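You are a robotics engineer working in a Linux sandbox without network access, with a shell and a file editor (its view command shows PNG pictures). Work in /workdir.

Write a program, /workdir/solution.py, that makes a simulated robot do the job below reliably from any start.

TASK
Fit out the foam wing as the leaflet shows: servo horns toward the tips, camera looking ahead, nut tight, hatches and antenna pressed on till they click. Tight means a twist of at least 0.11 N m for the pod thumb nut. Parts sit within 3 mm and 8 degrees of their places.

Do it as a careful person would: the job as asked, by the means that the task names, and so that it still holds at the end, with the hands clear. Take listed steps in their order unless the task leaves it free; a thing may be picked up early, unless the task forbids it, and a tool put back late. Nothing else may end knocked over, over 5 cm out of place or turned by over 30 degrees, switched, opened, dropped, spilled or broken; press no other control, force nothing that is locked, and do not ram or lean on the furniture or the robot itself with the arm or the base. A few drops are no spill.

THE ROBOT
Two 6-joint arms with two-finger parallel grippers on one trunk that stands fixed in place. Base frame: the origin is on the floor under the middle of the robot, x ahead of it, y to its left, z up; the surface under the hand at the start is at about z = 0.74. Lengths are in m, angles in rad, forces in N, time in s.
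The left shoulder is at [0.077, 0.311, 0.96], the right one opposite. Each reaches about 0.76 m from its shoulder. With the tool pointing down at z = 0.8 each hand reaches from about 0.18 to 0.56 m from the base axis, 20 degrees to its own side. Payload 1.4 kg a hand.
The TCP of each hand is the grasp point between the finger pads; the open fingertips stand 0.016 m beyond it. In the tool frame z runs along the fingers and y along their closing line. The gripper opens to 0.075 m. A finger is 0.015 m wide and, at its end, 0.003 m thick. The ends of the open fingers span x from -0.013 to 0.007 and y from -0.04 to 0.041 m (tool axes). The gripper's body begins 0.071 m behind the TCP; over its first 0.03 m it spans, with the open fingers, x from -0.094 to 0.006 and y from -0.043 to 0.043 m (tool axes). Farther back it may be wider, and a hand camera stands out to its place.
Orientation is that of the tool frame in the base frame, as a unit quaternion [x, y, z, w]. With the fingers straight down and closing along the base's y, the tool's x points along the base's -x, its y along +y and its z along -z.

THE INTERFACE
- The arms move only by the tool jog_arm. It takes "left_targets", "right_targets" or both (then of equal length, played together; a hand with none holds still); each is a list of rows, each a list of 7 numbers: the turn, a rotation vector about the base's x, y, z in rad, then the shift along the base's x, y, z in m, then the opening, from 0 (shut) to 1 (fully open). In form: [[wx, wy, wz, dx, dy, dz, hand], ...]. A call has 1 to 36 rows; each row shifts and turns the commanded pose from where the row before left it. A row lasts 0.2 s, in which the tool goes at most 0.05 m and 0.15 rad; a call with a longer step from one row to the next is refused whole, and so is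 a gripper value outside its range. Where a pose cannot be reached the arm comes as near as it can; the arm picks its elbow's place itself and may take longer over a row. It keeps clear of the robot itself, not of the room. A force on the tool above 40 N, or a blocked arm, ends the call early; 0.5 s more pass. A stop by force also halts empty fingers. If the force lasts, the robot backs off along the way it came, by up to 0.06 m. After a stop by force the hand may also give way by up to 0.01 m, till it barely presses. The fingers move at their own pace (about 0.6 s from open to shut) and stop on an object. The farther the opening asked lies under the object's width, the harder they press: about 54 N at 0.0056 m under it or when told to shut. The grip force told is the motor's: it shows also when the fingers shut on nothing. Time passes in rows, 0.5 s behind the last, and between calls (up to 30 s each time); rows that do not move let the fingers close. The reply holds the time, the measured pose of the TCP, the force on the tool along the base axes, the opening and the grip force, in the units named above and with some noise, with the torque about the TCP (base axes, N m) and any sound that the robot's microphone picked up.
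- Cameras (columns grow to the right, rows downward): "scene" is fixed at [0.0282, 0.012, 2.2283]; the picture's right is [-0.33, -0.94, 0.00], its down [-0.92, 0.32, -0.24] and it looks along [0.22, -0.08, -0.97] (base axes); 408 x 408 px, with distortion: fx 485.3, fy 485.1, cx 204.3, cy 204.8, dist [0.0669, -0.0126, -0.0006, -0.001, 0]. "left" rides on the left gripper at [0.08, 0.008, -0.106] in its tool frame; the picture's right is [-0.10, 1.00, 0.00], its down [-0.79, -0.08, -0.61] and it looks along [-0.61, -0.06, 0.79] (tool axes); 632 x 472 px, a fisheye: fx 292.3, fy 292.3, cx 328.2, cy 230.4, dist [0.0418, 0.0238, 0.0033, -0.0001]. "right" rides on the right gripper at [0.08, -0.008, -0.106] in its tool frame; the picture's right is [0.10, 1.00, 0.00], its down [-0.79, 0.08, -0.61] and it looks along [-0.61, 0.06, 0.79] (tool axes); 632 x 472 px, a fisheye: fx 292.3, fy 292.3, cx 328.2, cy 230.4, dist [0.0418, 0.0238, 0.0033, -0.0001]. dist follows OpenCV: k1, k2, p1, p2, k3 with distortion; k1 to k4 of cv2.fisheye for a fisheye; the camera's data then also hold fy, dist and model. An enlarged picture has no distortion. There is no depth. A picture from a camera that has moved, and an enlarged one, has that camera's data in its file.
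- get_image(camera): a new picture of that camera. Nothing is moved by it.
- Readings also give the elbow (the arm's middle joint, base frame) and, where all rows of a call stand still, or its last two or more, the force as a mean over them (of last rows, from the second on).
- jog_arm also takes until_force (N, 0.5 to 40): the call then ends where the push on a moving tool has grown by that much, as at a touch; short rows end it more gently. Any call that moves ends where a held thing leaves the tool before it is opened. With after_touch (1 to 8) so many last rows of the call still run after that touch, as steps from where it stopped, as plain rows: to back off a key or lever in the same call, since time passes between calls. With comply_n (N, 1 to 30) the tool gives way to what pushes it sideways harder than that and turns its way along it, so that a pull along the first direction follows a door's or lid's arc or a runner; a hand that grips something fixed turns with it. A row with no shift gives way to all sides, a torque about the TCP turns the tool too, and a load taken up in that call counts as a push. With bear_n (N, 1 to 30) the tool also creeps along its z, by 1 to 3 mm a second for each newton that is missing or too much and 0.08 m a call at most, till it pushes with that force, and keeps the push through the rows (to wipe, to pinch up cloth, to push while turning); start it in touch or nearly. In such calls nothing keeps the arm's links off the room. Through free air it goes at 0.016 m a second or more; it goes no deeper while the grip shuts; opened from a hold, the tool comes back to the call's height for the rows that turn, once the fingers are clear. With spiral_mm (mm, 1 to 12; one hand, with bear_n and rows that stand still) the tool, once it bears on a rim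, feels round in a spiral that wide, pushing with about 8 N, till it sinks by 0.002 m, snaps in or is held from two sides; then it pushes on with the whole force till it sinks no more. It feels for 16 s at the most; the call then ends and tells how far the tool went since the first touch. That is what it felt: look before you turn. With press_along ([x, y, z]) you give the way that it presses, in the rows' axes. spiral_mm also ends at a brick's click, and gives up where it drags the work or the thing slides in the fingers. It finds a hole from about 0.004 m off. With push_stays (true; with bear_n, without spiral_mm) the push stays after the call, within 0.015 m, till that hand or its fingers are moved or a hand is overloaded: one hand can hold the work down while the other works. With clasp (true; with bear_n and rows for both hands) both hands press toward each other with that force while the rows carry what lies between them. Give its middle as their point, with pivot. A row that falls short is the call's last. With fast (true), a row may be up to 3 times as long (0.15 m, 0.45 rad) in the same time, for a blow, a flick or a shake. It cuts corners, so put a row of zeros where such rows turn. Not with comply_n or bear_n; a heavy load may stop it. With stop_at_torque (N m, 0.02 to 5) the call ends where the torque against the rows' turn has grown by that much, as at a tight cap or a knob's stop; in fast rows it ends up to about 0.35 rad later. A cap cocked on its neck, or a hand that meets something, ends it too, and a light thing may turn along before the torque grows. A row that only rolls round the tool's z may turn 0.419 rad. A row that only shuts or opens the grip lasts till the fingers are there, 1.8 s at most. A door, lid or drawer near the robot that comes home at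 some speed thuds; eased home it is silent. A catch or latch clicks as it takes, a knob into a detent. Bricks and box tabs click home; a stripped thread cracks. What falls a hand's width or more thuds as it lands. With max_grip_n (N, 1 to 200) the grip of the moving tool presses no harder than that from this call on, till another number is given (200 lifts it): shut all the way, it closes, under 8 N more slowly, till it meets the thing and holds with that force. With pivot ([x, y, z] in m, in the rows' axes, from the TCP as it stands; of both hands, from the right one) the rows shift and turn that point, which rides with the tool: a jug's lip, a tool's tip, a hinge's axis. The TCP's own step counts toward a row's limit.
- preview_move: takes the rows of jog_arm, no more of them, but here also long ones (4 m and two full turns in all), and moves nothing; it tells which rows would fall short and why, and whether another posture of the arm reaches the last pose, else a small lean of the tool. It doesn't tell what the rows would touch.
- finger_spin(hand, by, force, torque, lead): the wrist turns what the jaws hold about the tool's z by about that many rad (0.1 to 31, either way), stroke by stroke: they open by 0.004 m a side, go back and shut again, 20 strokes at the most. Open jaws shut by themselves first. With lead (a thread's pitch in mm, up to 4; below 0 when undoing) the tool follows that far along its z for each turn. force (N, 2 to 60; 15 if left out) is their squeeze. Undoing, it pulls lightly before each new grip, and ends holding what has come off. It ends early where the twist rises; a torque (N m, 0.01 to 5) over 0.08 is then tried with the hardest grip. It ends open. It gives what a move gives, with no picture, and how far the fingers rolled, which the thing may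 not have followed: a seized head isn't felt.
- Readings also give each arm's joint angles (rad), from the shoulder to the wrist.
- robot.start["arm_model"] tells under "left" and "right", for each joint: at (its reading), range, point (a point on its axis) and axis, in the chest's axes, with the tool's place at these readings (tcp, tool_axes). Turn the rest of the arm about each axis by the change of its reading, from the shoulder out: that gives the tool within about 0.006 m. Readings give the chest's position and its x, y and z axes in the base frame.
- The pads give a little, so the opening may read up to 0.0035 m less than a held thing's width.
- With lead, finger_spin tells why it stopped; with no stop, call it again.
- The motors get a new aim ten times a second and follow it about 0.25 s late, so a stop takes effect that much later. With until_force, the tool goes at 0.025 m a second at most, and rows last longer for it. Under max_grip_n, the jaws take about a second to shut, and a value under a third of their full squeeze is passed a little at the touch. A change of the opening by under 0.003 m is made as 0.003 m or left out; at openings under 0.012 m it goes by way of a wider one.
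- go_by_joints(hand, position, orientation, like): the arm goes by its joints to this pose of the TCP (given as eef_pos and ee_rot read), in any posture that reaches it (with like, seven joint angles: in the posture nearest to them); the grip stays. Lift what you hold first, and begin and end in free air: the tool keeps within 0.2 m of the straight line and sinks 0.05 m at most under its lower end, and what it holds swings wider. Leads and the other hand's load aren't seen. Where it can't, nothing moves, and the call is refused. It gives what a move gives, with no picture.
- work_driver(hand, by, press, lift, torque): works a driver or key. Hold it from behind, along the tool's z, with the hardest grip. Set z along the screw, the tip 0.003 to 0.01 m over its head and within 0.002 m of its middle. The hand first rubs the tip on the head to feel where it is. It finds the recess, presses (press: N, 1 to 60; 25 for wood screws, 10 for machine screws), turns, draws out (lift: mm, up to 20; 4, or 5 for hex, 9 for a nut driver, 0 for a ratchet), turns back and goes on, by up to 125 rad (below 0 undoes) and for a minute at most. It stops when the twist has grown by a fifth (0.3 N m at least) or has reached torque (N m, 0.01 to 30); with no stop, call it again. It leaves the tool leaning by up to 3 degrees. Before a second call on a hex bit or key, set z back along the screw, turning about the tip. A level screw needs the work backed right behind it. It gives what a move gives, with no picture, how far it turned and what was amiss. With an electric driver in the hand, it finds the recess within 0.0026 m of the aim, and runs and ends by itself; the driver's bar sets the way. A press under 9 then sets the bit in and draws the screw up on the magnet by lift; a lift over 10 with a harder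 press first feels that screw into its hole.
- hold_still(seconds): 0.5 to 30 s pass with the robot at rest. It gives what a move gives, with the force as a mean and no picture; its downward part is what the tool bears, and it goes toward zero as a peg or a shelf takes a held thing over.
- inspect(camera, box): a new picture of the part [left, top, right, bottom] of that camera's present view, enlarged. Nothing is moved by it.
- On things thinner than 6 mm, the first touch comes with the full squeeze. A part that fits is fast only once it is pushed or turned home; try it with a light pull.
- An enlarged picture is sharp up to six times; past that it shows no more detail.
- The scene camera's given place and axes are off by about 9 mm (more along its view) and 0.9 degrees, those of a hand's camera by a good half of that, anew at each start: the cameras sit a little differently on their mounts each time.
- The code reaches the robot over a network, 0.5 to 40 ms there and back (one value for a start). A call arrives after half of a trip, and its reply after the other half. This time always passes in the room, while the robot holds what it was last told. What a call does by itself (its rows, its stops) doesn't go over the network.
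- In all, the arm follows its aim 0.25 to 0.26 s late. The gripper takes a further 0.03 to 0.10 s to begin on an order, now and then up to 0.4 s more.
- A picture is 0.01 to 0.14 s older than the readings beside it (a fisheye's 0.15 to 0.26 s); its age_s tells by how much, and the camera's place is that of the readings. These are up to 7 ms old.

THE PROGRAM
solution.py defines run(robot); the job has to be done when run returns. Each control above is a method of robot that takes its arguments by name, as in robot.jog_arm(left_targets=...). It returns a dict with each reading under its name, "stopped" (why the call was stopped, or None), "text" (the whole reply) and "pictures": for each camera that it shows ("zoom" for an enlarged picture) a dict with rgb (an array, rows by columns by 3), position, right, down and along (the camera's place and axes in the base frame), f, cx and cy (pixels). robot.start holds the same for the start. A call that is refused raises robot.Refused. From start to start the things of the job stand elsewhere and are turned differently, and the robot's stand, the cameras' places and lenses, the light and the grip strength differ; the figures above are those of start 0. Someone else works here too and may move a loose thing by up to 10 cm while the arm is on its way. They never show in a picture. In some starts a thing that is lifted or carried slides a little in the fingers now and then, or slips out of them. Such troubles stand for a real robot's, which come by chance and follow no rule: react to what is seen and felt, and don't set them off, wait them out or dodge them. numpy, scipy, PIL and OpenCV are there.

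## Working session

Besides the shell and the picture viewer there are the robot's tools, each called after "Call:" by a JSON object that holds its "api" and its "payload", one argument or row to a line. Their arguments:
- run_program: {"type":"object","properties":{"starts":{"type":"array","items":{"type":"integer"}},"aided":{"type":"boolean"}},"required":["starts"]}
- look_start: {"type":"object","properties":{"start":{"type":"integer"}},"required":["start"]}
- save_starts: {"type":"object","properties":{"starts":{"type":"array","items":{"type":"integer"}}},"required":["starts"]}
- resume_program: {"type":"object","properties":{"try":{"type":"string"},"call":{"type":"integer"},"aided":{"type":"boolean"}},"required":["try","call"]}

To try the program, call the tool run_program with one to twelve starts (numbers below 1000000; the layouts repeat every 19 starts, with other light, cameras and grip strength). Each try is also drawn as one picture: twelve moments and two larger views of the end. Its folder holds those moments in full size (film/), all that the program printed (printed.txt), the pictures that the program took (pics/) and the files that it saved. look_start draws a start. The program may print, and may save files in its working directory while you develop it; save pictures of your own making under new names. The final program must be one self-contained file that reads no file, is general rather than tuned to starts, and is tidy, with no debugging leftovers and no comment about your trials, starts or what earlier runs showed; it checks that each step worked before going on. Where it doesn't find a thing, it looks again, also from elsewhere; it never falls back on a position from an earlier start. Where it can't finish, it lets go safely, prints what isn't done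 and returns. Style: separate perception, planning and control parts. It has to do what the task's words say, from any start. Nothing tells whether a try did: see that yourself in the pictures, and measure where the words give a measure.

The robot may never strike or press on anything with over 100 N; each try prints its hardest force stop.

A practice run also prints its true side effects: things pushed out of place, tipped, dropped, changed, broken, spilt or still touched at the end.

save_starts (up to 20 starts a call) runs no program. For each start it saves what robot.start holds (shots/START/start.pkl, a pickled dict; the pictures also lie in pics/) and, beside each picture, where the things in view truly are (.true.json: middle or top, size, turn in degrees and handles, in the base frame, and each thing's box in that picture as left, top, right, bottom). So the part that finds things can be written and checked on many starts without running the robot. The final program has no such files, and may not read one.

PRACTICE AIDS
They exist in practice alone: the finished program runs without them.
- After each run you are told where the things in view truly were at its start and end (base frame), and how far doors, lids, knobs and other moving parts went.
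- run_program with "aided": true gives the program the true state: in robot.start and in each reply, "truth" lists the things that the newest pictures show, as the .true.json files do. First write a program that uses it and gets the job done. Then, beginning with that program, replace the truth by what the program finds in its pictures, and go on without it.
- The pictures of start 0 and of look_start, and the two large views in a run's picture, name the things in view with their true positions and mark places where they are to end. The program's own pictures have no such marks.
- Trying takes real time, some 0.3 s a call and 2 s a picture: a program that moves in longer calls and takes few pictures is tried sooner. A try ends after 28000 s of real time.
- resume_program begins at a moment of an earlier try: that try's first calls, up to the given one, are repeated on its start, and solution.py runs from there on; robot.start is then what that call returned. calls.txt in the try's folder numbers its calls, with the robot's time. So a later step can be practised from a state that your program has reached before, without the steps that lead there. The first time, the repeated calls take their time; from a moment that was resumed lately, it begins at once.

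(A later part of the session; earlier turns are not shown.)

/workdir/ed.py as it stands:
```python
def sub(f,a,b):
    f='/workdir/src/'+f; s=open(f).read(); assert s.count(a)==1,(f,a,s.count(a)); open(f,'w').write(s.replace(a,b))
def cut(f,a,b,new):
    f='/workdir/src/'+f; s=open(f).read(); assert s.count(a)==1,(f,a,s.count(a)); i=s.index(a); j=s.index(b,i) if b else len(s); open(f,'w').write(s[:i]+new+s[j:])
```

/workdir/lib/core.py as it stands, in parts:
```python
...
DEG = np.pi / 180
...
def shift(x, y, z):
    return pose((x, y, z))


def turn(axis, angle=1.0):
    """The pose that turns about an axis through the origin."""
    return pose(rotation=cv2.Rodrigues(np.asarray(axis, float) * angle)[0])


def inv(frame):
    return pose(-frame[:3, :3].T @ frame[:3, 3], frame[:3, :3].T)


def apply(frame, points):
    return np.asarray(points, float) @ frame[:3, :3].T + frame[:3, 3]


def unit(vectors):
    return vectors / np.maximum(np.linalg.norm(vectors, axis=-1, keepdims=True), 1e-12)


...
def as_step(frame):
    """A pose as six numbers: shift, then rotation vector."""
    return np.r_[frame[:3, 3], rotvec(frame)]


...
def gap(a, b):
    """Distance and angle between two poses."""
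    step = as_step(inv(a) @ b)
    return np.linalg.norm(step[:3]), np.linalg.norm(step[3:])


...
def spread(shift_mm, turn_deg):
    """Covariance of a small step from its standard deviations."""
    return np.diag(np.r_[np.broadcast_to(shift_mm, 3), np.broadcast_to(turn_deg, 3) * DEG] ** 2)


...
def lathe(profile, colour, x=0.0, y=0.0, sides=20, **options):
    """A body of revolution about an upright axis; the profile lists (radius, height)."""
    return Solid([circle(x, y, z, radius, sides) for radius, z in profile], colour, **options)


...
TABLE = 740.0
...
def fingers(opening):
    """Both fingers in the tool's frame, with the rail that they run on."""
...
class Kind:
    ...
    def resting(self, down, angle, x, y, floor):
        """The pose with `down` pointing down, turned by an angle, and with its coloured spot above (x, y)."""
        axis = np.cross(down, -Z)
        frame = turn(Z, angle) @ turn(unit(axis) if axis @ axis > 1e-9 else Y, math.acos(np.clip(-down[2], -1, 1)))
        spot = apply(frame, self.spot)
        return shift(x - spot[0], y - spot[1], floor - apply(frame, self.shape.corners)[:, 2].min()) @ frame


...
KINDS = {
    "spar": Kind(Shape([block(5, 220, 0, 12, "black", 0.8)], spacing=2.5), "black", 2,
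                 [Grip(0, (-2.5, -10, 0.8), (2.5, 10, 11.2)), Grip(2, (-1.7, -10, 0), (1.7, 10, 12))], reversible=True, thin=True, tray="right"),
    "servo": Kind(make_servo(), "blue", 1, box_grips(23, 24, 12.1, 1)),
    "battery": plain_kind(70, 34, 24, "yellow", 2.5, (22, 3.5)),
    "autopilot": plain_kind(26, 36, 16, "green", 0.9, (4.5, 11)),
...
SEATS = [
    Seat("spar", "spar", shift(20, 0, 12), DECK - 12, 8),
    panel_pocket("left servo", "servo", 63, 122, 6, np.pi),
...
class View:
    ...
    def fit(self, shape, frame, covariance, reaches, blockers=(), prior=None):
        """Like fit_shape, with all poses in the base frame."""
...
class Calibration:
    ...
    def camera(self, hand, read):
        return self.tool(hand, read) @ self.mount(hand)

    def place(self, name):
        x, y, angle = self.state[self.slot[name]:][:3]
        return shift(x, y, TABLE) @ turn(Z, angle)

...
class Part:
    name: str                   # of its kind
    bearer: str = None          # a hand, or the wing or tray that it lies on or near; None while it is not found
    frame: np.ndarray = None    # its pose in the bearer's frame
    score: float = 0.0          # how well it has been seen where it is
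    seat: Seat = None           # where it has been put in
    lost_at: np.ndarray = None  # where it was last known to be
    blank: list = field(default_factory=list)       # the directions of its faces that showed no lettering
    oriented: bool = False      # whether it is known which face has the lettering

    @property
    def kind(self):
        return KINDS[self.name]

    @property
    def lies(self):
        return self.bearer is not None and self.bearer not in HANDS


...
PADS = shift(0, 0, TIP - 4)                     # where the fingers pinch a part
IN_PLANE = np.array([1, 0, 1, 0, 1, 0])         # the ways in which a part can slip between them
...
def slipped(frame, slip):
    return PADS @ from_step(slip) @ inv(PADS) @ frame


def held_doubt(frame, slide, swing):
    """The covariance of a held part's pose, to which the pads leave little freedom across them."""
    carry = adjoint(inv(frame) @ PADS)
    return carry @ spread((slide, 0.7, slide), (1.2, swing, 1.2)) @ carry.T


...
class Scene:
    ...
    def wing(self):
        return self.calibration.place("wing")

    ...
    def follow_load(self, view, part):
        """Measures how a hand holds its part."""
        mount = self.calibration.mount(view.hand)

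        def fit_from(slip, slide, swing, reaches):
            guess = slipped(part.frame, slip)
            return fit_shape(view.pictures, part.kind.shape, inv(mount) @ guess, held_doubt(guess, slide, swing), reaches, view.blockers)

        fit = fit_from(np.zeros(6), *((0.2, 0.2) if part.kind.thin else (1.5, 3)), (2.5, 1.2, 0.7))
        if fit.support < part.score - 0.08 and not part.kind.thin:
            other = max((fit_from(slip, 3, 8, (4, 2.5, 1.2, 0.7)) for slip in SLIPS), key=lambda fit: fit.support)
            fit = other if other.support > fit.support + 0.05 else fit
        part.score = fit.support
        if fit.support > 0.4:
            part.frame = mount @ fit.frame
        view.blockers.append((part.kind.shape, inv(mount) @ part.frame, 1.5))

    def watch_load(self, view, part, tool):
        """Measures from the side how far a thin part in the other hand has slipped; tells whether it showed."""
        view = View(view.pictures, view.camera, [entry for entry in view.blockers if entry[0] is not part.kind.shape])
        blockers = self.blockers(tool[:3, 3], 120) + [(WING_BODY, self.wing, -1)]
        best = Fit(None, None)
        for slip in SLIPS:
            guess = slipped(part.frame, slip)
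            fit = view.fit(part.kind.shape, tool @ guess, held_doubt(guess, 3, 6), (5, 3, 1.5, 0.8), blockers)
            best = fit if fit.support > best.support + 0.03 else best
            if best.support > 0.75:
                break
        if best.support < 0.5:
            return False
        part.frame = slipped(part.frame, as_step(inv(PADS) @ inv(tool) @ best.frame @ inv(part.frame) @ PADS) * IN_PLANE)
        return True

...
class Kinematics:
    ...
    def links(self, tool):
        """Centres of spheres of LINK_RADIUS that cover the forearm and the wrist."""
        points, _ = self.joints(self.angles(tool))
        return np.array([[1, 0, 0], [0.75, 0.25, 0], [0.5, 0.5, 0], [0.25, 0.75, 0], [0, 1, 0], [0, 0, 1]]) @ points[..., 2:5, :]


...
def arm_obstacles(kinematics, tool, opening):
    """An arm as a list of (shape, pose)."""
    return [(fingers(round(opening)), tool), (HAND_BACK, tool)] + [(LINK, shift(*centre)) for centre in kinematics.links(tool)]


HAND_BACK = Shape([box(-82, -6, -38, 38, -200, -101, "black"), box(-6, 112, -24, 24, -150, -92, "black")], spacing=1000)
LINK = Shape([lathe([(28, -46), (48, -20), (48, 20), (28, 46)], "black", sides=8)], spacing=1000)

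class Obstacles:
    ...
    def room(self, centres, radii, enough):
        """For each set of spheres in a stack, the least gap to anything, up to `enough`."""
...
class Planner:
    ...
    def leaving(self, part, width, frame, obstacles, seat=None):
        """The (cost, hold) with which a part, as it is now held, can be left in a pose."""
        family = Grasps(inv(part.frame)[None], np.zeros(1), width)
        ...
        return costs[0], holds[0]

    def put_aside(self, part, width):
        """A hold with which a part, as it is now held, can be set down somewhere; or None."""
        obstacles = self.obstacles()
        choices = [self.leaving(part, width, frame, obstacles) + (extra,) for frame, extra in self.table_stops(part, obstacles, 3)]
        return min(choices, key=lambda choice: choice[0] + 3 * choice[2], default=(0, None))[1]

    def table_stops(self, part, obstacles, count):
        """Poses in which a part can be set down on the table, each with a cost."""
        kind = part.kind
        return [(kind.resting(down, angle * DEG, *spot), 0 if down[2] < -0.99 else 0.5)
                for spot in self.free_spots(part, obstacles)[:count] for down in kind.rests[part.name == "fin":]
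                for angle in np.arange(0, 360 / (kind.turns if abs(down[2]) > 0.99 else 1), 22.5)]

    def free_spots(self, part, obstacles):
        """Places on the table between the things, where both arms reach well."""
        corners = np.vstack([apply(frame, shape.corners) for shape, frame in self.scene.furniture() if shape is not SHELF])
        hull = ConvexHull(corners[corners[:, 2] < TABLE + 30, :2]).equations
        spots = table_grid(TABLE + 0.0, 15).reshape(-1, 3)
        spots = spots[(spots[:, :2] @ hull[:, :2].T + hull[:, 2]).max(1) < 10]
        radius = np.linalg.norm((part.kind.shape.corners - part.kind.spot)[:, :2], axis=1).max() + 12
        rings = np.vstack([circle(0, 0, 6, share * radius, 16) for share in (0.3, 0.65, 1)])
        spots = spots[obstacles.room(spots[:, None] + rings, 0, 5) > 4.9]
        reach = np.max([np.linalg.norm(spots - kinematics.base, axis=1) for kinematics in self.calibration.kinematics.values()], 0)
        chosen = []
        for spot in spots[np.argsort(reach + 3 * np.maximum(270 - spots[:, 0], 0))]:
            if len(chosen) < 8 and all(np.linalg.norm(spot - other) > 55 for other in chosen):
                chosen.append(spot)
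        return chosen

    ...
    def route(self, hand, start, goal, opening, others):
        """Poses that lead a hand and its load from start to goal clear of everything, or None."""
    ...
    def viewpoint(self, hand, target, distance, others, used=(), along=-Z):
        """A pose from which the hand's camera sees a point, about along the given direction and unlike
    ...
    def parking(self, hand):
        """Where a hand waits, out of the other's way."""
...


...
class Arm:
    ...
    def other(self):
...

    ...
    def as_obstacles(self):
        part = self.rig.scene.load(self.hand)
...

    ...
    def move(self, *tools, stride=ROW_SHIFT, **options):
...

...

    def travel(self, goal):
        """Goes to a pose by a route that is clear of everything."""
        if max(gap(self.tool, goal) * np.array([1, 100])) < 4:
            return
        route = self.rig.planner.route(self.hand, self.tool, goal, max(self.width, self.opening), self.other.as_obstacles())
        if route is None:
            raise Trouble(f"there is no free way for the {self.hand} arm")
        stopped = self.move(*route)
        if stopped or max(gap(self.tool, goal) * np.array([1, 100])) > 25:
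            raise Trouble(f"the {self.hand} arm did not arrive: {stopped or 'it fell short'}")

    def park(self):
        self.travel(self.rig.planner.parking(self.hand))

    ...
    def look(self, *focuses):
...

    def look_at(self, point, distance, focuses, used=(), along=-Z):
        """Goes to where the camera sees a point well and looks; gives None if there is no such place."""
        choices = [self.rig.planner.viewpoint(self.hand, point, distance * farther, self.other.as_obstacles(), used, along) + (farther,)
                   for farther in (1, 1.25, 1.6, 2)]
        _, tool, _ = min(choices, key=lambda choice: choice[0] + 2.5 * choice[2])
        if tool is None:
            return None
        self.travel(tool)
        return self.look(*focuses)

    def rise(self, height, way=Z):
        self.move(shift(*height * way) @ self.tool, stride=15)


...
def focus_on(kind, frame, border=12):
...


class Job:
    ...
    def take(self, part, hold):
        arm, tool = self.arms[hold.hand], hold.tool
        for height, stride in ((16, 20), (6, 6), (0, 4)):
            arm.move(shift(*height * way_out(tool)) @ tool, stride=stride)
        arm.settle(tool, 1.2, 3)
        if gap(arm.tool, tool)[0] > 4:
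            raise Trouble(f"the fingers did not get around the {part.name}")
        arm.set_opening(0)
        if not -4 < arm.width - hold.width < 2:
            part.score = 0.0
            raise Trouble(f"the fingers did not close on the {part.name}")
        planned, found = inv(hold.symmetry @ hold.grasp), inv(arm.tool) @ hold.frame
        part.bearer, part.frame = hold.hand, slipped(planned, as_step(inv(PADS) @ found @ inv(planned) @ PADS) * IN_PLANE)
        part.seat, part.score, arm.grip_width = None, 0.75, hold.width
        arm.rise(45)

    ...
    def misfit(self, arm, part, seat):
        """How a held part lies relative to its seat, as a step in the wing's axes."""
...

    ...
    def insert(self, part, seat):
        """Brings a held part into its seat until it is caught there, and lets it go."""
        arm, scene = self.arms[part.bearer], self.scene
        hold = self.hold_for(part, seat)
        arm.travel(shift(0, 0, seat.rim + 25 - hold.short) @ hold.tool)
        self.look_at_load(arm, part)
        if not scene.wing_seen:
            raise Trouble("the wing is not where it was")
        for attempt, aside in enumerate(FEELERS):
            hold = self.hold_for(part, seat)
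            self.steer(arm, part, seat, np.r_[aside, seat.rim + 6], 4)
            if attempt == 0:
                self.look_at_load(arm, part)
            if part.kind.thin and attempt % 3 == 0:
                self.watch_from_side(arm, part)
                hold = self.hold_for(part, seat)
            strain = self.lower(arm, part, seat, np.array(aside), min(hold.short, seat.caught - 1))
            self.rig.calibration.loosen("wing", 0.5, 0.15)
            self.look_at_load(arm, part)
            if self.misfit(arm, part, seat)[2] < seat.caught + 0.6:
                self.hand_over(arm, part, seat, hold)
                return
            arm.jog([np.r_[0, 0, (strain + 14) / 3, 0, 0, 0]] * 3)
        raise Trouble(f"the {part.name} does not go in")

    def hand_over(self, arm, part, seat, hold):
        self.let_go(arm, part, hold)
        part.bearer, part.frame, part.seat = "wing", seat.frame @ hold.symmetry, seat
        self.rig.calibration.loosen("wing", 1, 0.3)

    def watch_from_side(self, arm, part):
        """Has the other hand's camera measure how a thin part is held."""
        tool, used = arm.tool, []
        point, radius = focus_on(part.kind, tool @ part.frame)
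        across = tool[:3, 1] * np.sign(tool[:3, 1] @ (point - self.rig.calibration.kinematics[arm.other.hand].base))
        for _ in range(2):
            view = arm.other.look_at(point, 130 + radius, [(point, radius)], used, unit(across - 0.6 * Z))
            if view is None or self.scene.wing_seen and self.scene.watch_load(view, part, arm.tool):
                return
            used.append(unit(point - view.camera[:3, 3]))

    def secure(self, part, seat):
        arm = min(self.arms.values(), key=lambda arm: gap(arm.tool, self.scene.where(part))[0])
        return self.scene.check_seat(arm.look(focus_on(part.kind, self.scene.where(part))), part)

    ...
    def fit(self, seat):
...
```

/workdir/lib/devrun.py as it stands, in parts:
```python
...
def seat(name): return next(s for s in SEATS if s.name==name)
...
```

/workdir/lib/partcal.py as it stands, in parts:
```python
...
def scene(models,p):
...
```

```bash
cd /workdir; head -48 runs/017_start0/log.txt | cut -c1-230; echo; sed -n '/===== spar/,/===== left servo/p' runs/017_start2/log.txt | cut -c1-210 | head -70
```

```text
[1 2s] R 9r (-33.7 -356.3 -25.4) -> (263.1 -504.0 962.5) F (0.4 -0.2 0.1) w74.9   
[2 5s] L 10r (22.1 -397.6 -23.8) -> (291.2 59.9 960.8) F (-0.4 -0.1 -0.9) w74.9   
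[4 5s] look L NO WING (0.0 0.0 0.0 | 0.0 0.0 0.0)
[5 12s] L 5r (71.6 162.6 -33.6) -> (369.7 227.6 921.8) F (-1.0 -0.2 -0.6) w74.9   
[8 12s] look L wing (11.3 -4.9 2.4 | -0.0 -0.0 0.2)
[8 12s] search 14s servo:0.75 servo:0.75 batte:0.78 autop:0.65 recei:0.84 motor:0.74 trans:0.69 satel:0.76 pod:0.90 camer:0.63 fin:0.68 fin:0.60
[9 24s] L 7r (-101.3 276.2 34.9) -> (264.0 505.7 958.5) F (0.3 0.6 0.7) w74.9   
[10 26s] R 11r (26.8 443.7 -2.2) -> (290.2 -63.0 959.1) F (-1.4 -0.7 -1.2) w74.9   
[12 26s] look R wing (4.6 -0.5 -2.7 | 1.0 0.7 -6.2)
[13 31s] R 9r (89.8 -364.0 -27.6) -> (380.6 -429.3 929.5) F (-1.6 0.3 0.7) w74.9   
[16 31s] look R NO WING (-0.1 0.2 -0.8 | -0.4 0.1 0.0)
[16 31s] search 4s spar:0.93 nut:0.68 tail :0.78 nose :0.80 anten:0.65*
[16 31s] ===== spar real 77s cpu 24s mem 232
[16 31s] plan 1.3s spar spar 2.3 right tilt 15 head -2 open 14 short 0.0 > right tilt 15 head 91 open 12 short 8.0 tip (0.0 -3.2 4.1) w 5.0
[17 40s] R 4r (32.9 26.7 -112.4) -> (411.3 -401.3 819.8) F (-2.8 0.0 0.1) w14.1   
[19 40s] look R wing (10.4 2.1 -1.2 | -0.6 0.2 -0.5)
[19 40s] locate 2.8s spar True 0.79 (0.5 -0.9 -0.4 | 0.4 -2.4 -0.0) up 1.00 oriented True
[20 44s] R 2r (-8.2 0.7 -36.4) -> (404.5 -398.2 783.7) F (0.9 -0.5 0.0) w14.1   
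[21 45s] R 2r (-1.0 -0.5 -11.2) -> (403.7 -399.7 772.8) F (1.2 -0.1 -0.1) w14.1   
[22 46s] R 2r (-0.2 1.6 -6.2) -> (401.8 -398.3 764.7) F (0.4 0.3 0.4) w14.1   
[23 47s] R 1r (1.7 0.3 2.0) -> (403.5 -397.8 766.8) F (1.2 -0.7 -0.9) w14.1   
[24 48s] R 1r (0.0 0.0 0.0) -> (403.5 -398.0 766.7) F (0.7 -0.7 0.8) w3.8   
[25 49s] R 4r (-0.3 0.1 45.2) -> (402.5 -397.8 807.4) F (0.6 0.4 -0.8) w3.8   
[26 53s] R 14r (1.9 292.8 8.2) -> (405.8 -112.0 818.4) F (-0.8 -1.2 0.4) w3.8 rel (0.2 1.3 43.1 | 1.2 -0.0 -0.1)  
[28 53s] look R wing (-6.9 -1.8 -3.5 | -0.6 0.4 0.3) load 0.86 (-0.0 -0.3 0.0 | -1.7 0.0 -0.4) rel (-7.2 -0.8 39.5 | 0.6 2.0 0.1) TRUE (14.0 -1.2 60.0) yaw -180 tilt 1 z [52, 67]
[29 55s] R 4r (6.4 1.4 -20.2) -> (409.6 -110.1 794.9) F (1.1 1.0 -0.3) w3.8 rel (1.2 -0.4 19.6 | -0.1 -0.2 0.2)  
[31 55s] look R wing (0.4 -1.0 -0.2 | -0.0 0.0 -0.0) load 0.82 (-0.0 1.8 0.0 | 4.0 0.1 1.3) rel (1.5 -1.5 19.4 | -0.2 -4.3 0.0) TRUE (22.0 -1.3 40.0) yaw -180 tilt 3 z [33, 46]
[31 55s] NOTE spar: there is no free way for the left arm
[32 58s] R 4r (-0.4 -0.4 50.3) -> (409.3 -112.3 840.1) F (-1.0 -0.2 -0.3) w3.8 rel (0.7 -3.2 64.8 | -0.8 -3.8 0.1)  
[32 58s] NOTE spar: there is no way to set the spar down
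[32 58s] NOTE spar: there is no way to set the spar down
[32 58s] NOTE spar: there is no way to set the spar down
[32 58s] NOTE spar: there is no way to set the spar down
[32 58s] NOTE spar: there is no way to set the spar down
[32 58s] NOTE spar: there is no way to set the spar down
[32 58s] NOTE spar: there is no way to set the spar down
[32 58s] ===== left servo real 128s cpu 34s mem 232
[32 58s] NOTE left servo: there is no way to set the spar down
[32 58s] NOTE left servo: there is no way to set the spar down
[32 58s] NOTE left servo: there is no way to set the spar down
[32 58s] NOTE left servo: there is no way to set the spar down
[32 58s] NOTE left servo: there is no way to set the spar down
[32 58s] NOTE left servo: there is no way to set the spar down
[32 58s] NOTE left servo: there is no way to set the spar down
[32 58s] NOTE left servo: there is no way to set the spar down
[32 58s] ===== right servo real 132s cpu 36s mem 232
[32 58s] NOTE right servo: there is no way to set the spar down
[32 58s] NOTE right servo: there is no way to set the spar down

[16 36s] ===== spar real 89s cpu 32s mem 237
[16 36s] plan 2.5s spar spar 2.6 right tilt 7 head 1 open 14 short 0.0 > right tilt 0 head -85 open 12 short 8.0 tip (0.0 -1.0 5.6) w 5.0
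[17 48s] L 1r (-1.3 -6.3 2.8) -> (264.3 505.0 960.1) F (-0.3 -0.5 -0.7) w75.0   
[18 49s] R 3r (25.4 68.9 -100.7) -> (454.4 -443.0 821.3) F (-2.2 -0.1 0.8) w14.3   
[20 49s] look R wing (1.4 0.8 0.0 | 0.1 -0.1 0.1)
[20 49s] locate 2.0s spar True 0.66 (1.2 -0.7 -0.1 | -0.0 -1.5 -0.7) up 1.00 oriented True
[21 53s] R 2r (-2.2 -8.0 -37.7) -> (452.3 -450.1 785.6) F (-2.1 1.1 -0.3) w14.3   
[22 54s] R 2r (0.5 -1.0 -11.9) -> (454.3 -451.5 774.8) F (0.6 0.0 -0.3) w14.3   
[23 55s] R 2r (-1.5 -0.2 -7.1) -> (453.1 -452.4 769.0) F (-0.9 0.9 1.0) w14.3   
[24 56s] R 1r (-0.3 0.7 -1.3) -> (453.2 -452.0 767.6) F (0.8 0.4 -0.3) w14.3   
[25 57s] R 1r (0.0 0.0 0.0) -> (452.9 -452.2 767.3) F (-1.5 1.0 -0.3) w4.0   
[26 58s] R 4r (-0.1 0.0 45.0) -> (450.8 -450.7 805.8) F (1.1 -0.5 0.2) w3.9   
[27 62s] R 13r (1.5 280.8 6.4) -> (454.3 -171.4 816.5) F (2.0 0.5 -0.5) w3.9 rel (1.9 -1.3 42.5 | -0.4 0.0 -0.0)  
[29 62s] look R wing (1.0 -2.4 -0.6 | -0.5 -0.2 -0.1) load 0.84 (-0.0 -0.9 0.1 | -4.1 -0.0 -0.0) rel (3.6 -3.8 41.8 | -0.9 -4.2 -0.1) TRUE (22.9 -1.8 59.0) yaw 0 tilt 3 z [49, 70]
[30 64s] R 4r (-2.2 3.3 -22.6) -> (451.1 -172.2 793.1) F (-1.3 -0.4 0.4) w3.9 rel (-2.2 -1.6 19.1 | 0.2 0.2 -0.1)  
[32 64s] look R wing (0.6 0.9 -0.2 | -0.0 -0.1 0.1) load 0.58 (-0.0 0.8 -0.1 | 0.0 0.0 0.5) rel (-0.7 -0.8 18.9 | 0.2 0.1 -0.5) TRUE (19.3 2.5 37.0) yaw 0 tilt 3 z [28, 46]
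[33 71s] L 25r (-39.2 -686.8 -15.0) -> (165.9 -142.9 950.2) F (0.5 2.2 -0.9) w75.0   left hand out of reach, approached as far as the arm can: row 23 (row 23: the arm would meet the other arm; short by 0.013 m 
[33 71s] NOTE spar: the left arm did not arrive: it fell short
[34 72s] R 4r (-0.1 -0.0 50.1) -> (451.7 -170.9 792.9) F (0.0 0.1 -0.2) w3.9 rel (-0.6 -0.3 18.9 | 0.2 0.1 -0.4)  right hand out of reach, approached as far as the arm can: row 1 (row 1: the arm would meet the 
[34 72s] NOTE spar: there is no way to set the spar down
[35 73s] R 4r (-0.1 -0.0 50.1) -> (451.7 -170.9 792.9) F (-1.1 -0.2 0.2) w3.9 rel (-0.6 -0.3 18.9 | 0.2 0.1 -0.4)  right hand out of reach, approached as far as the arm can: row 1 (row 1: the arm would meet the
[35 73s] NOTE spar: there is no way to set the spar down
[36 74s] R 4r (-0.1 -0.0 50.1) -> (451.8 -170.9 792.9) F (-0.2 0.2 1.3) w3.9 rel (-0.5 -0.3 18.9 | 0.2 0.1 -0.4)  right hand out of reach, approached as far as the arm can: row 1 (row 1: the arm would meet the 
[36 74s] NOTE spar: there is no way to set the spar down
[37 75s] R 4r (-0.1 -0.0 50.1) -> (451.8 -170.9 792.9) F (-0.5 -0.3 -0.4) w3.9 rel (-0.5 -0.3 18.9 | 0.2 0.1 -0.4)  right hand out of reach, approached as far as the arm can: row 1 (row 1: the arm would meet th
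[37 75s] NOTE spar: there is no way to set the spar down
[38 77s] R 4r (-0.1 -0.0 50.1) -> (451.8 -170.9 792.9) F (0.3 -0.3 0.3) w3.9 rel (-0.5 -0.3 18.9 | 0.2 0.1 -0.4)  right hand out of reach, approached as far as the arm can: row 1 (row 1: the arm would meet the 
[38 77s] NOTE spar: there is no way to set the spar down
[39 78s] R 4r (-0.1 -0.0 50.1) -> (451.8 -170.9 792.9) F (-0.4 -0.3 -0.4) w3.9 rel (-0.5 -0.3 18.9 | 0.2 0.1 -0.4)  right hand out of reach, approached as far as the arm can: row 1 (row 1: the arm would meet th
[39 78s] NOTE spar: there is no way to set the spar down
[40 79s] R 4r (-0.1 -0.0 50.1) -> (451.8 -170.9 792.9) F (0.5 -0.7 -0.6) w3.9 rel (-0.5 -0.3 18.9 | 0.2 0.1 -0.4)  right hand out of reach, approached as far as the arm can: row 1 (row 1: the arm would meet the
[40 79s] NOTE spar: there is no way to set the spar down
[40 79s] ===== left servo real 161s cpu 42s mem 237
```

```bash
cd /workdir; sed -n '/^CERTAIN/,$p' src/e_search.py | sed -n 1,175p; grep -n "^def \|^class \|    def " src/d_fit.py src/b_shapes.py; cat ed.py
```

```text
CERTAIN, SURE, LIKELY = 0.66, 0.56, 0.42      # scores of a part that has been seen
PRINT = 0.12                                    # the least contrast of lettering


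def identify(view, kind, point, floor, slack, thorough=False):
    """The likeliest pose of a part near a line of sight, as settle_on_edges gives it."""
    best = (0.0, None)
    for down in kind.rests:
        for colour, frame in poses_near(view, kind, point, floor, down, slack)[:2]:
            if colour > 0.25:
                score, frame = settle_on_edges(view, kind, frame)
                best = max(best, (score * (1 if down[2] < -0.99 else 0.88), frame), key=lambda entry: entry[0])
        if best[0] > (0.85 if thorough else SURE):
            break
    return best


def lettering_contrast(view, kind, frame):
    """How strongly print shows where a part in this pose has its lettering, or None if that is out of sight."""
    a, b = kind.lettering
    x, y = np.meshgrid(np.arange(-a, a, 0.4), np.arange(-b, b, 0.4))
    points = apply(frame, np.stack([x, y, np.full_like(x, kind.shape.high[2])], -1))
    colours, shown = view.colours(points)
    if unit(view.camera[:3, 3] - points.mean((0, 1))) @ frame[:3, 2] < 0.3 or shown.mean() < 0.7:
        return None
    brightness = np.log(colours + 10)
    detail = np.abs(brightness - cv2.GaussianBlur(brightness, (0, 0), 4)).max(-1)
    return float(np.percentile(detail[shown], 75))
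src/d_fit.py:12:def colour_features(rgb):
src/d_fit.py:20:def colour_lean(features, colour):
src/d_fit.py:39:def ramp(values, zero, one):
src/d_fit.py:43:def colour_match(features, colour):
src/d_fit.py:62:class Picture:
src/d_fit.py:65:    def __init__(self, data, balance=(1, 1, 1)):
src/d_fit.py:73:    def project(self, points):
src/d_fit.py:81:    def rays(self, pixels):
src/d_fit.py:91:    def holds(self, points, border=3):
src/d_fit.py:96:    def pixel_size(self, points):
src/d_fit.py:101:    def sample(self, points, blur=0.7):
src/d_fit.py:111:class Edges:
src/d_fit.py:122:def find_edges(pictures, shape, frame, reach, blockers=(), choices=3):
src/d_fit.py:172:class Fit:
src/d_fit.py:180:def fit_shape(pictures, shape, guess, covariance, reaches, blockers=(), prior=None):
src/b_shapes.py:1:class Solid:
src/b_shapes.py:4:    def __init__(self, rings, colour, radius=0.0, creases=True, outline=True):
src/b_shapes.py:25:    def moved(self, frame):
src/b_shapes.py:29:def rectangle(x0, x1, y0, y1, z):
src/b_shapes.py:33:def box(x0, x1, y0, y1, z0, z1, colour, radius=0.0, **options):
src/b_shapes.py:38:def block(length, width, z0, z1, colour, radius=0.0, **options):
src/b_shapes.py:42:def octagon(x0, x1, half_width, corner, z):
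src/b_shapes.py:48:def circle(x, y, z, radius, sides=20):
src/b_shapes.py:53:def lathe(profile, colour, x=0.0, y=0.0, sides=20, **options):
src/b_shapes.py:58:def mirrored(points):
src/b_shapes.py:63:class Marking:
src/b_shapes.py:72:class Shape:
src/b_shapes.py:75:    def __init__(self, solids, markings=(), spacing=1.5):
src/b_shapes.py:105:    def skin(self):
src/b_shapes.py:111:    def without(self, unwanted):
src/b_shapes.py:118:    def contour(self, eye, edge=None, share=None):
src/b_shapes.py:137:    def entries(self, eye, rays, margin=0.0):
src/b_shapes.py:145:    def hides(self, eye, points, margin=0.0, short=0.4):
src/b_shapes.py:150:    def paint(self, eye, rays):
src/b_shapes.py:155:    def clearance(self, points):
def sub(f,a,b):
    f='/workdir/src/'+f; s=open(f).read(); assert s.count(a)==1,(f,a,s.count(a)); open(f,'w').write(s.replace(a,b))
def cut(f,a,b,new):
    f='/workdir/src/'+f; s=open(f).read(); assert s.count(a)==1,(f,a,s.count(a)); i=s.index(a); j=s.index(b,i) if b else len(s); open(f,'w').write(s[:i]+new+s[j:])
```

```bash
cd /workdir; sed -n '/^def resting_doubt/,/^CERTAIN/p' src/e_search.py; sed -n '/^class View/,/^def table_grid/p' src/e_search.py | head -60; sed -n '120,204p' src/d_fit.py
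```

```text
def resting_doubt(kind, frame, slide, spin, lift, lean):
    """The covariance of a lying part's pose: in mm and degrees along the table, then off it."""
    carry = adjoint(inv(frame) @ shift(*apply(frame, kind.centre)))
    return carry @ spread((slide, slide, lift), (lean, lean, spin)) @ carry.T


def settle_on_edges(view, kind, frame, blockers=()):
    """Fits a part near a resting pose, letting it lean only where the edges ask for that.
    Gives how likely it is that the part is there, from 0 to 1, and its pose."""
    reach = np.clip(np.linalg.norm(view.camera[:3, 3] - frame[:3, 3]) / 300, 0.6, 1.2) * np.array([4, 2, 1.2])
    fit = view.fit(kind.shape, frame, resting_doubt(kind, frame, 4, 8, 1.5, 1), reach, blockers)
    if 0.25 < fit.support < 0.72:
        leaning = view.fit(kind.shape, fit.frame, resting_doubt(kind, fit.frame, 4, 8, 4, 10), np.r_[reach[0], reach], blockers)
        fit = leaning if leaning.support > fit.support + 0.07 else fit
    return max(colour_score(view, kind, fit.frame), 0) ** 0.5 * fit.support, fit.frame


CERTAIN, SURE, LIKELY = 0.66, 0.56, 0.42      # scores of a part that has been seen
class View:
    """The pictures that one hand's camera took from one place."""
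    pictures: list
    camera: np.ndarray          # the camera's pose in the base frame, as well as it is known
    blockers: list              # the hand and its load, as (shape, pose in the camera's frame, margin)
    hand: str = None
    read: np.ndarray = None     # the tool's pose as the arm read it

    def behind(self, things):
        """The same view, less what these (shape, pose) cover."""
        extra = [(shape, inv(self.camera) @ frame, 0) for shape, frame in things]
        return View(self.pictures, self.camera, self.blockers + extra, self.hand, self.read)

    def colours(self, points, blur=0.7):
        """The colours at points of the base frame, and whether these are in sight."""
        local = apply(inv(self.camera), points).reshape(-1, points.shape[-2], 3)
        colours, shown = np.zeros(local.shape, np.float32), np.zeros(local.shape[:2], bool)
        for picture in sorted(self.pictures, key=lambda picture: picture.focal[0]):
            holds = picture.holds(local, 1)
            colours[holds] = picture.sample(local, blur)[holds]
            shown |= holds
        return colours.reshape(points.shape), (shown & self.unblocked(local)).reshape(points.shape[:-1])

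    def free(self):
        """A map over the directions of sight: 1 where the blockers leave the view free."""
        mask = np.ones((640, 640), np.uint8)
        for shape, frame, _ in self.blockers:
            for solid in shape.solids:
                ends = solid.corners[solid.edges[:, :2]]
                points = np.vstack([ends[:, 0] + t * (ends[:, 1] - ends[:, 0]) for t in (0, 0.3, 0.7, 1)])
                cv2.fillConvexPoly(mask, cv2.convexHull(sight_map(apply(frame, points)).round().astype(np.int32)), 0)
        return cv2.erode(mask, None)

    def unblocked(self, local):
        return cv2.remap(self.free, sight_map(local), None, cv2.INTER_NEAREST) > 0

    def fit(self, shape, frame, covariance, reaches, blockers=(), prior=None):
        """Like fit_shape, with all poses in the base frame."""
        back = inv(self.camera)
        blockers = self.blockers + [(other, back @ place, margin) for other, place, margin in blockers]
        fit = fit_shape(self.pictures, shape, back @ frame, covariance, reaches, blockers,
                        None if prior is None else back @ prior)
        fit.frame = self.camera @ fit.frame
        return fit


def sight_map(points):
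    rays = unit(points)
    return (320 + 420 * rays[..., :2] / (1 + rays[..., 2:])).astype(np.float32)


WORK_AREA = (40, 860, -800, 800)
CELL = 5.0


def table_grid(height, cell):


def find_edges(pictures, shape, frame, reach, blockers=(), choices=3):
    """Searches across the shape's visible edges, each in the sharpest picture that shows it.
    `frame` is the shape's pose in the camera's frame; blockers are (shape, pose, margin)."""
    eye = inv(frame)[:3, 3]
    local, along, normal, shows, crease = shape.contour(eye)
    points = apply(frame, local)
    sizes = np.array([np.where(picture.holds(points), picture.pixel_size(points), np.inf) for picture in pictures])
    index = np.flatnonzero(shows & np.isfinite(sizes.min(0)))
    probe = local[index] + 0.15 * normal[index] * (shape.owner[shape.edge[index]] >= 0)[:, None]
    hidden = shape.hides(eye, probe)
    hidden &= np.arange(len(shape.solids)) != shape.owner[shape.edge[index]][:, None]
    index = index[~hidden.any(1)]
    for other, other_frame, margin in blockers:
        back = inv(other_frame)
        index = index[~other.hides(back[:3, 3], apply(back, points[index]), margin, 0.5 + 2 * margin).any(1)]
    found = []
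    for number, picture in enumerate(pictures):
        mine = index[sizes.argmin(0)[index] == number]
        if not len(mine):
            continue
        pixel = sizes[number, mine]
        stride = np.maximum(pixel * 0.8, reach / 12)
        half = int(np.clip(np.ceil(reach / stride.min()), 3, 12)) + 3
        tangent, across = along[mine] @ frame[:3, :3].T, normal[mine] @ frame[:3, :3].T
        line = points[mine, None] + (np.arange(-half, half + 1) * stride[:, None])[..., None] * across[:, None]
        width = (0.33 * shape.length[mine])[:, None, None] * tangent[:, None]
        blur = max(0.7, 0.6 * float(np.median(stride / pixel)))
        profile = sum(picture.sample(line + side * width, blur) for side in (-1, 0, 1)) / 3
        slope = np.linalg.norm(profile[:, 2:] - profile[:, :-2], axis=-1)[:, 1:-1]
        features, lean = colour_features(profile), np.zeros(profile.shape[:2])
        colours = shape.colour[shape.edge[mine]]
        for colour in set(colours):
            lean[colours == colour] = colour_lean([f[colours == colour] for f in features], colour)
        fall = lean[:, 1:-5] - lean[:, 5:-1]
        before, strength, after = slope[:, :-2], slope[:, 1:-1], slope[:, 2:]
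        merit = strength / (strength + 25) * ((strength >= before) & (strength > after) & (strength > 5))
        merit *= np.where(crease[mine, None], 0.6, np.clip(fall, 0.02, 1))
        best = np.argsort(-merit, 1)[:, :choices]
        peak = 0.5 * (before - after) / np.minimum(before - 2 * strength + after, -1e-6)
        offset = (best + np.clip(np.take_along_axis(peak, best, 1), -0.5, 0.5) - (half - 3)) * stride[:, None]
        planes = unit(np.cross(tangent[:, None], points[mine, None] + offset[..., None] * across[:, None]))
        planes *= np.sign(dot(planes, across[:, None]))[..., None]
        edge = shape.edge[mine]
        slack = shape.slack[edge] + crease[mine] * (0.1 + 0.4 * shape.radius[edge])
        found.append((mine, local[mine], planes, np.take_along_axis(merit, best, 1),
                      np.hypot(slack, 0.5 * stride), np.minimum(shape.length[mine] / 3, 1), crease[mine]))
    return Edges(*(np.concatenate(column) for column in zip(*found))) if found else None


@dataclass
class Fit:
    frame: np.ndarray
    information: np.ndarray     # inverse covariance of a small step in the shape's own axes, from the edges alone
    support: float = 0.0        # share of the visible outline that lies on a fitting image edge
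    seen: float = 0.0           # length of the visible outline
    edges: Edges = None


def fit_shape(pictures, shape, guess, covariance, reaches, blockers=(), prior=None):
    """Moves the shape from `guess` onto the image edges.  `covariance` tells how far it may lie from
    the prior pose (the guess, if none is given), in the shape's own axes."""
    frame, prior, stiffness = guess, guess if prior is None else prior, np.linalg.inv(covariance)
    fit = Fit(guess, np.zeros((6, 6)))
    for reach in reaches:
        edges = find_edges(pictures, shape, frame, reach, blockers)
        if edges is None:
            return Fit(frame, np.zeros((6, 6)))
        for scale in reach * np.array([0.6, 0.45, 0.3, 0.2, 0.15, 0.1]):
            planes = edges.planes @ frame[:3, :3]
            miss = dot(edges.planes, apply(frame, edges.points)[:, None])
            width = np.hypot(scale, 1.5 * edges.sigma)[:, None]
            likely = edges.merit * np.exp(-0.5 * (miss / width) ** 2)
            likely /= likely.sum(1, keepdims=True) + 0.12
            weight = (likely * (edges.weight / (edges.sigma ** 2 + 0.1 * scale ** 2))[:, None]).ravel()
            rows = np.concatenate([planes, np.cross(edges.points[:, None], planes)], -1).reshape(-1, 6)
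            information = 0.3 * (rows.T * weight) @ rows
            pull = 0.3 * (rows.T * weight) @ miss.ravel() + stiffness @ as_step(inv(prior) @ frame)
            frame = frame @ from_step(-np.linalg.solve(information + stiffness, pull))
        length = shape.length[edges.index] * ~edges.crease
        fit = Fit(frame, information, likely.sum(1) @ length / max(length.sum(), 1e-6), length.sum(), edges)
    return fit
```

```bash
cd /workdir; source env.sh; python3 - <<'E'
from ed import *
# level small leans
sub('e_search.py','''def settle_on_edges(''','''def levelled(kind, frame):
    """A lying part's pose without the leans that are too slight to be told from none."""
    up, half = frame[2, :3].copy(), (kind.shape.high - kind.shape.low) / 2
    up[np.abs(up) < np.maximum(0.05, np.minimum(1 / np.maximum(half, half[np.abs(up).argmax()]), 0.2))] = 0
    return frame @ shift(*kind.shape.middle) @ turn(np.cross(unit(up), frame[2, :3])) @ shift(*-kind.shape.middle)


def settle_on_edges(''')
sub('e_search.py','** 0.5 * fit.support, fit.frame','** 0.5 * fit.support, levelled(kind, fit.frame)')
# anchored prior for the load
sub('g_scene.py','''def held_doubt(''','''def slip_between(frame, other):
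    """The slip that takes a held part nearest to another pose in the tool's frame."""
    return as_step(inv(PADS) @ other @ inv(frame) @ PADS) * IN_PLANE


def held_doubt(''')
sub('g_scene.py','spread((slide, 0.7, slide), (1.2, swing, 1.2))','spread((slide, 0.6, slide), (0.6, swing, 0.6))')
sub('g_scene.py','''            guess = slipped(part.frame, slip)
            return fit_shape''','''            guess = slipped(part.gripped, slip_between(part.gripped, part.frame) + slip)
            return fit_shape''')
sub('g_scene.py','(0.2, 0.2) if part.kind.thin','(0.4, 0.7) if part.kind.thin')
sub('g_scene.py','''slipped(part.frame, as_step(inv(PADS) @ inv(tool) @ best.frame @ inv(part.frame) @ PADS) * IN_PLANE)''','''slipped(part.frame, slip_between(part.frame, inv(tool) @ best.frame))''')
sub('g_scene.py','''    lost_at: np.ndarray = None  # where it was last known to be
''','''    lost_at: np.ndarray = None  # where it was last known to be
    taken_from: np.ndarray = None   # where it lay before it was picked up
    gripped: np.ndarray = None      # its pose in the tool's frame when it was picked up
''')
sub('k_job.py','''        planned, found = inv(hold.symmetry @ hold.grasp), inv(arm.tool) @ hold.frame
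        part.bearer, part.frame = hold.hand, slipped(planned, as_step(inv(PADS) @ found @ inv(planned) @ PADS) * IN_PLANE)
''','''        planned = inv(hold.symmetry @ hold.grasp)
        part.taken_from = None if part.seat else hold.frame
        part.bearer = hold.hand
        part.frame = part.gripped = slipped(planned, slip_between(planned, inv(arm.tool) @ hold.frame))
''')
# upper arm as an obstacle
sub('h_arm.py','''    return [(fingers(round(opening)), tool), (HAND_BACK, tool)] + [(LINK, shift(*centre)) for centre in kinematics.links(tool)]''',
'''    links = kinematics.links(tool)
    centres = [*links, *np.linspace(kinematics.base, links[0], 4, endpoint=False)]
    return [(fingers(round(opening)), tool), (HAND_BACK, tool)] + [(LINK, shift(*centre)) for centre in centres]''')
sub('h_arm.py','lathe([(28, -46), (48, -20), (48, 20), (28, 46)]','lathe([(44, -72), (75, -31), (75, 31), (44, 72)]')
# stops
cut('i_plan.py','    def put_aside(','    def free_spots(','''    def put_aside(self, part, width):
        """A hold with which a part, as it is now held, can be set down somewhere; or None."""
        obstacles = self.obstacles()
        stops = self.table_stops(part, obstacles, 3) + ([] if part.taken_from is None else [(part.taken_from, 0.6)])
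        choices = [self.leaving(part, width, frame, obstacles) + (extra,) for frame, extra in stops]
        return min(choices, key=lambda choice: choice[0] + 3 * choice[2], default=(0, None))[1]

    def table_stops(self, part, obstacles, count):
        """Poses in which a part can be set down on the table, each with a cost."""
        kind = part.kind
        stops = [(kind.resting(down, angle * DEG, *spot), 0 if down[2] < -0.99 else 0.5)
                 for spot in self.free_spots(part, obstacles)[:count] for down in kind.rests[part.name == "fin":]
                 for angle in np.arange(0, 360 / (kind.turns if abs(down[2]) > 0.99 else 1), 22.5)]
        return [stop for stop in stops if obstacles.room(apply(stop[0], kind.shape.skin) * (1, 1, 0) + (TABLE + 6) * Z, 0, 5) > 4.9]

''')
sub('i_plan.py','''radius = np.linalg.norm((part.kind.shape.corners - part.kind.spot)[:, :2], axis=1).max() + 12''','''radius = min(np.linalg.norm((part.kind.shape.corners - part.kind.spot)[:, :2], axis=1).max(), 30) + 12''')
# side view
sub('k_job.py','if part.kind.thin and attempt % 3 == 0:','if part.kind.thin and attempt % 3 == 2:')
cut('k_job.py','    def watch_from_side(','    def secure(','''    def watch_from_side(self, arm, part):
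        """Has the other hand's camera measure how a thin part is held."""
        tool, used = arm.tool, []
        point, radius = focus_on(part.kind, tool @ part.frame)
        across = tool[:3, 1] * np.sign(tool[:3, 1] @ (point - self.rig.calibration.kinematics[arm.other.hand].base))
        for _ in range(2):
            view = arm.other.look_at(point, 280, [(point, radius)], used, unit(across - 0.6 * Z))
            if view is None or self.scene.wing_seen and self.scene.watch_load(view, part, arm.tool):
                break
            used.append(unit(point - view.camera[:3, 3]))
        arm.other.park()

''')
cut('j_arm.py','    def look_at(','    def rise(','''    def look_at(self, point, distance, focuses, used=(), along=-Z):
        """Goes to where the camera sees a point well and looks; gives None if there is no such place."""
        others = self.other.as_obstacles()
        choices = [self.rig.planner.viewpoint(self.hand, point, distance * farther, others, used, along) + (farther,)
                   for farther in (1, 1.25, 1.6, 2)]
        for _, tool, _ in sorted(choices, key=lambda choice: choice[0] + 2.5 * choice[2]):
            if tool is not None and self.route(tool) is not None:
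                self.travel(tool)
                return self.look(*focuses)
        return None

''')
sub('j_arm.py','''    def travel(self, goal):''','''    def route(self, goal):
        return self.rig.planner.route(self.hand, self.tool, goal, max(self.width, self.opening), self.other.as_obstacles())

    def travel(self, goal):''')
sub('j_arm.py','''        route = self.rig.planner.route(self.hand, self.tool, goal, max(self.width, self.opening), self.other.as_obstacles())
        if route''','''        route = self.route(goal)
        if route''')
sub('j_arm.py','''        self.travel(self.rig.planner.parking(self.hand))''','''        if gap(self.tool, goal := self.rig.planner.parking(self.hand))[0] > 20:
            self.travel(goal)''')
# the spar's ends
sub('k_job.py','''            if self.misfit(arm, part, seat)[2] < seat.caught + 0.6:
''','''            if self.misfit(arm, part, seat)[2] < seat.caught + 0.6:
                if seat.fit == "channel":
                    self.feel_for_end(arm, part, seat)
''')
sub('k_job.py','''    def hand_over(''','''    def feel_for_end(self, arm, part, seat):
        """Dips one end of the spar into its channel and slides it up to the channel's end."""
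        middle = arm.tool @ part.frame @ shift(*part.kind.shape.middle)
        along = self.scene.wing[:3, 1] * np.sign(self.scene.wing[:3, 1] @ arm.tool[:3, 0])
        back = shift(*-3.5 * along) @ arm.tool
        dip = shift(*middle[:3, 3]) @ turn(np.cross(Z, along), 3.5 * DEG) @ shift(*-middle[:3, 3])
        arm.move(back, dip @ back, stride=2)
        arm.move(shift(*7 * along) @ dip @ back, stride=2)

    def hand_over(''')
sub('c_catalogue.py','DECK - 12, 8),','DECK - 12, 8, "channel"),')
E
python3 build.py; python3 - <<'E'
from core import *
K=KINDS['spar']; f=turn(Z,0.4)@turn(Y,7*DEG)@turn(X,0.4*DEG); print(np.round(levelled(K,f),3))
K=KINDS['battery']; f=turn(Z,0.4)@turn(Y,7*DEG)@turn(X,2*DEG); print(np.round(levelled(K,f),3)[2], np.round(f,3)[2])
E
cat > brief.sh <<'E'
#!/bin/bash
# brief.sh RUN [pattern]
for d in runs/$1_start*; do echo "## $d"; grep -E "${2:-NOTE|SEAT|=====|Error|plan }" $d/log.txt | cut -c1-${3:-170} | uniq -f2; done
E
chmod +x brief.sh
```

```text
[[ 0.921 -0.389  0.     0.688]
 [ 0.389  0.921  0.     0.246]
 [-0.     0.     1.    -0.045]
 [ 0.     0.     0.     1.   ]]
[-0.122  0.     0.993 -0.007] [-0.122  0.035  0.992  0.   ]
```

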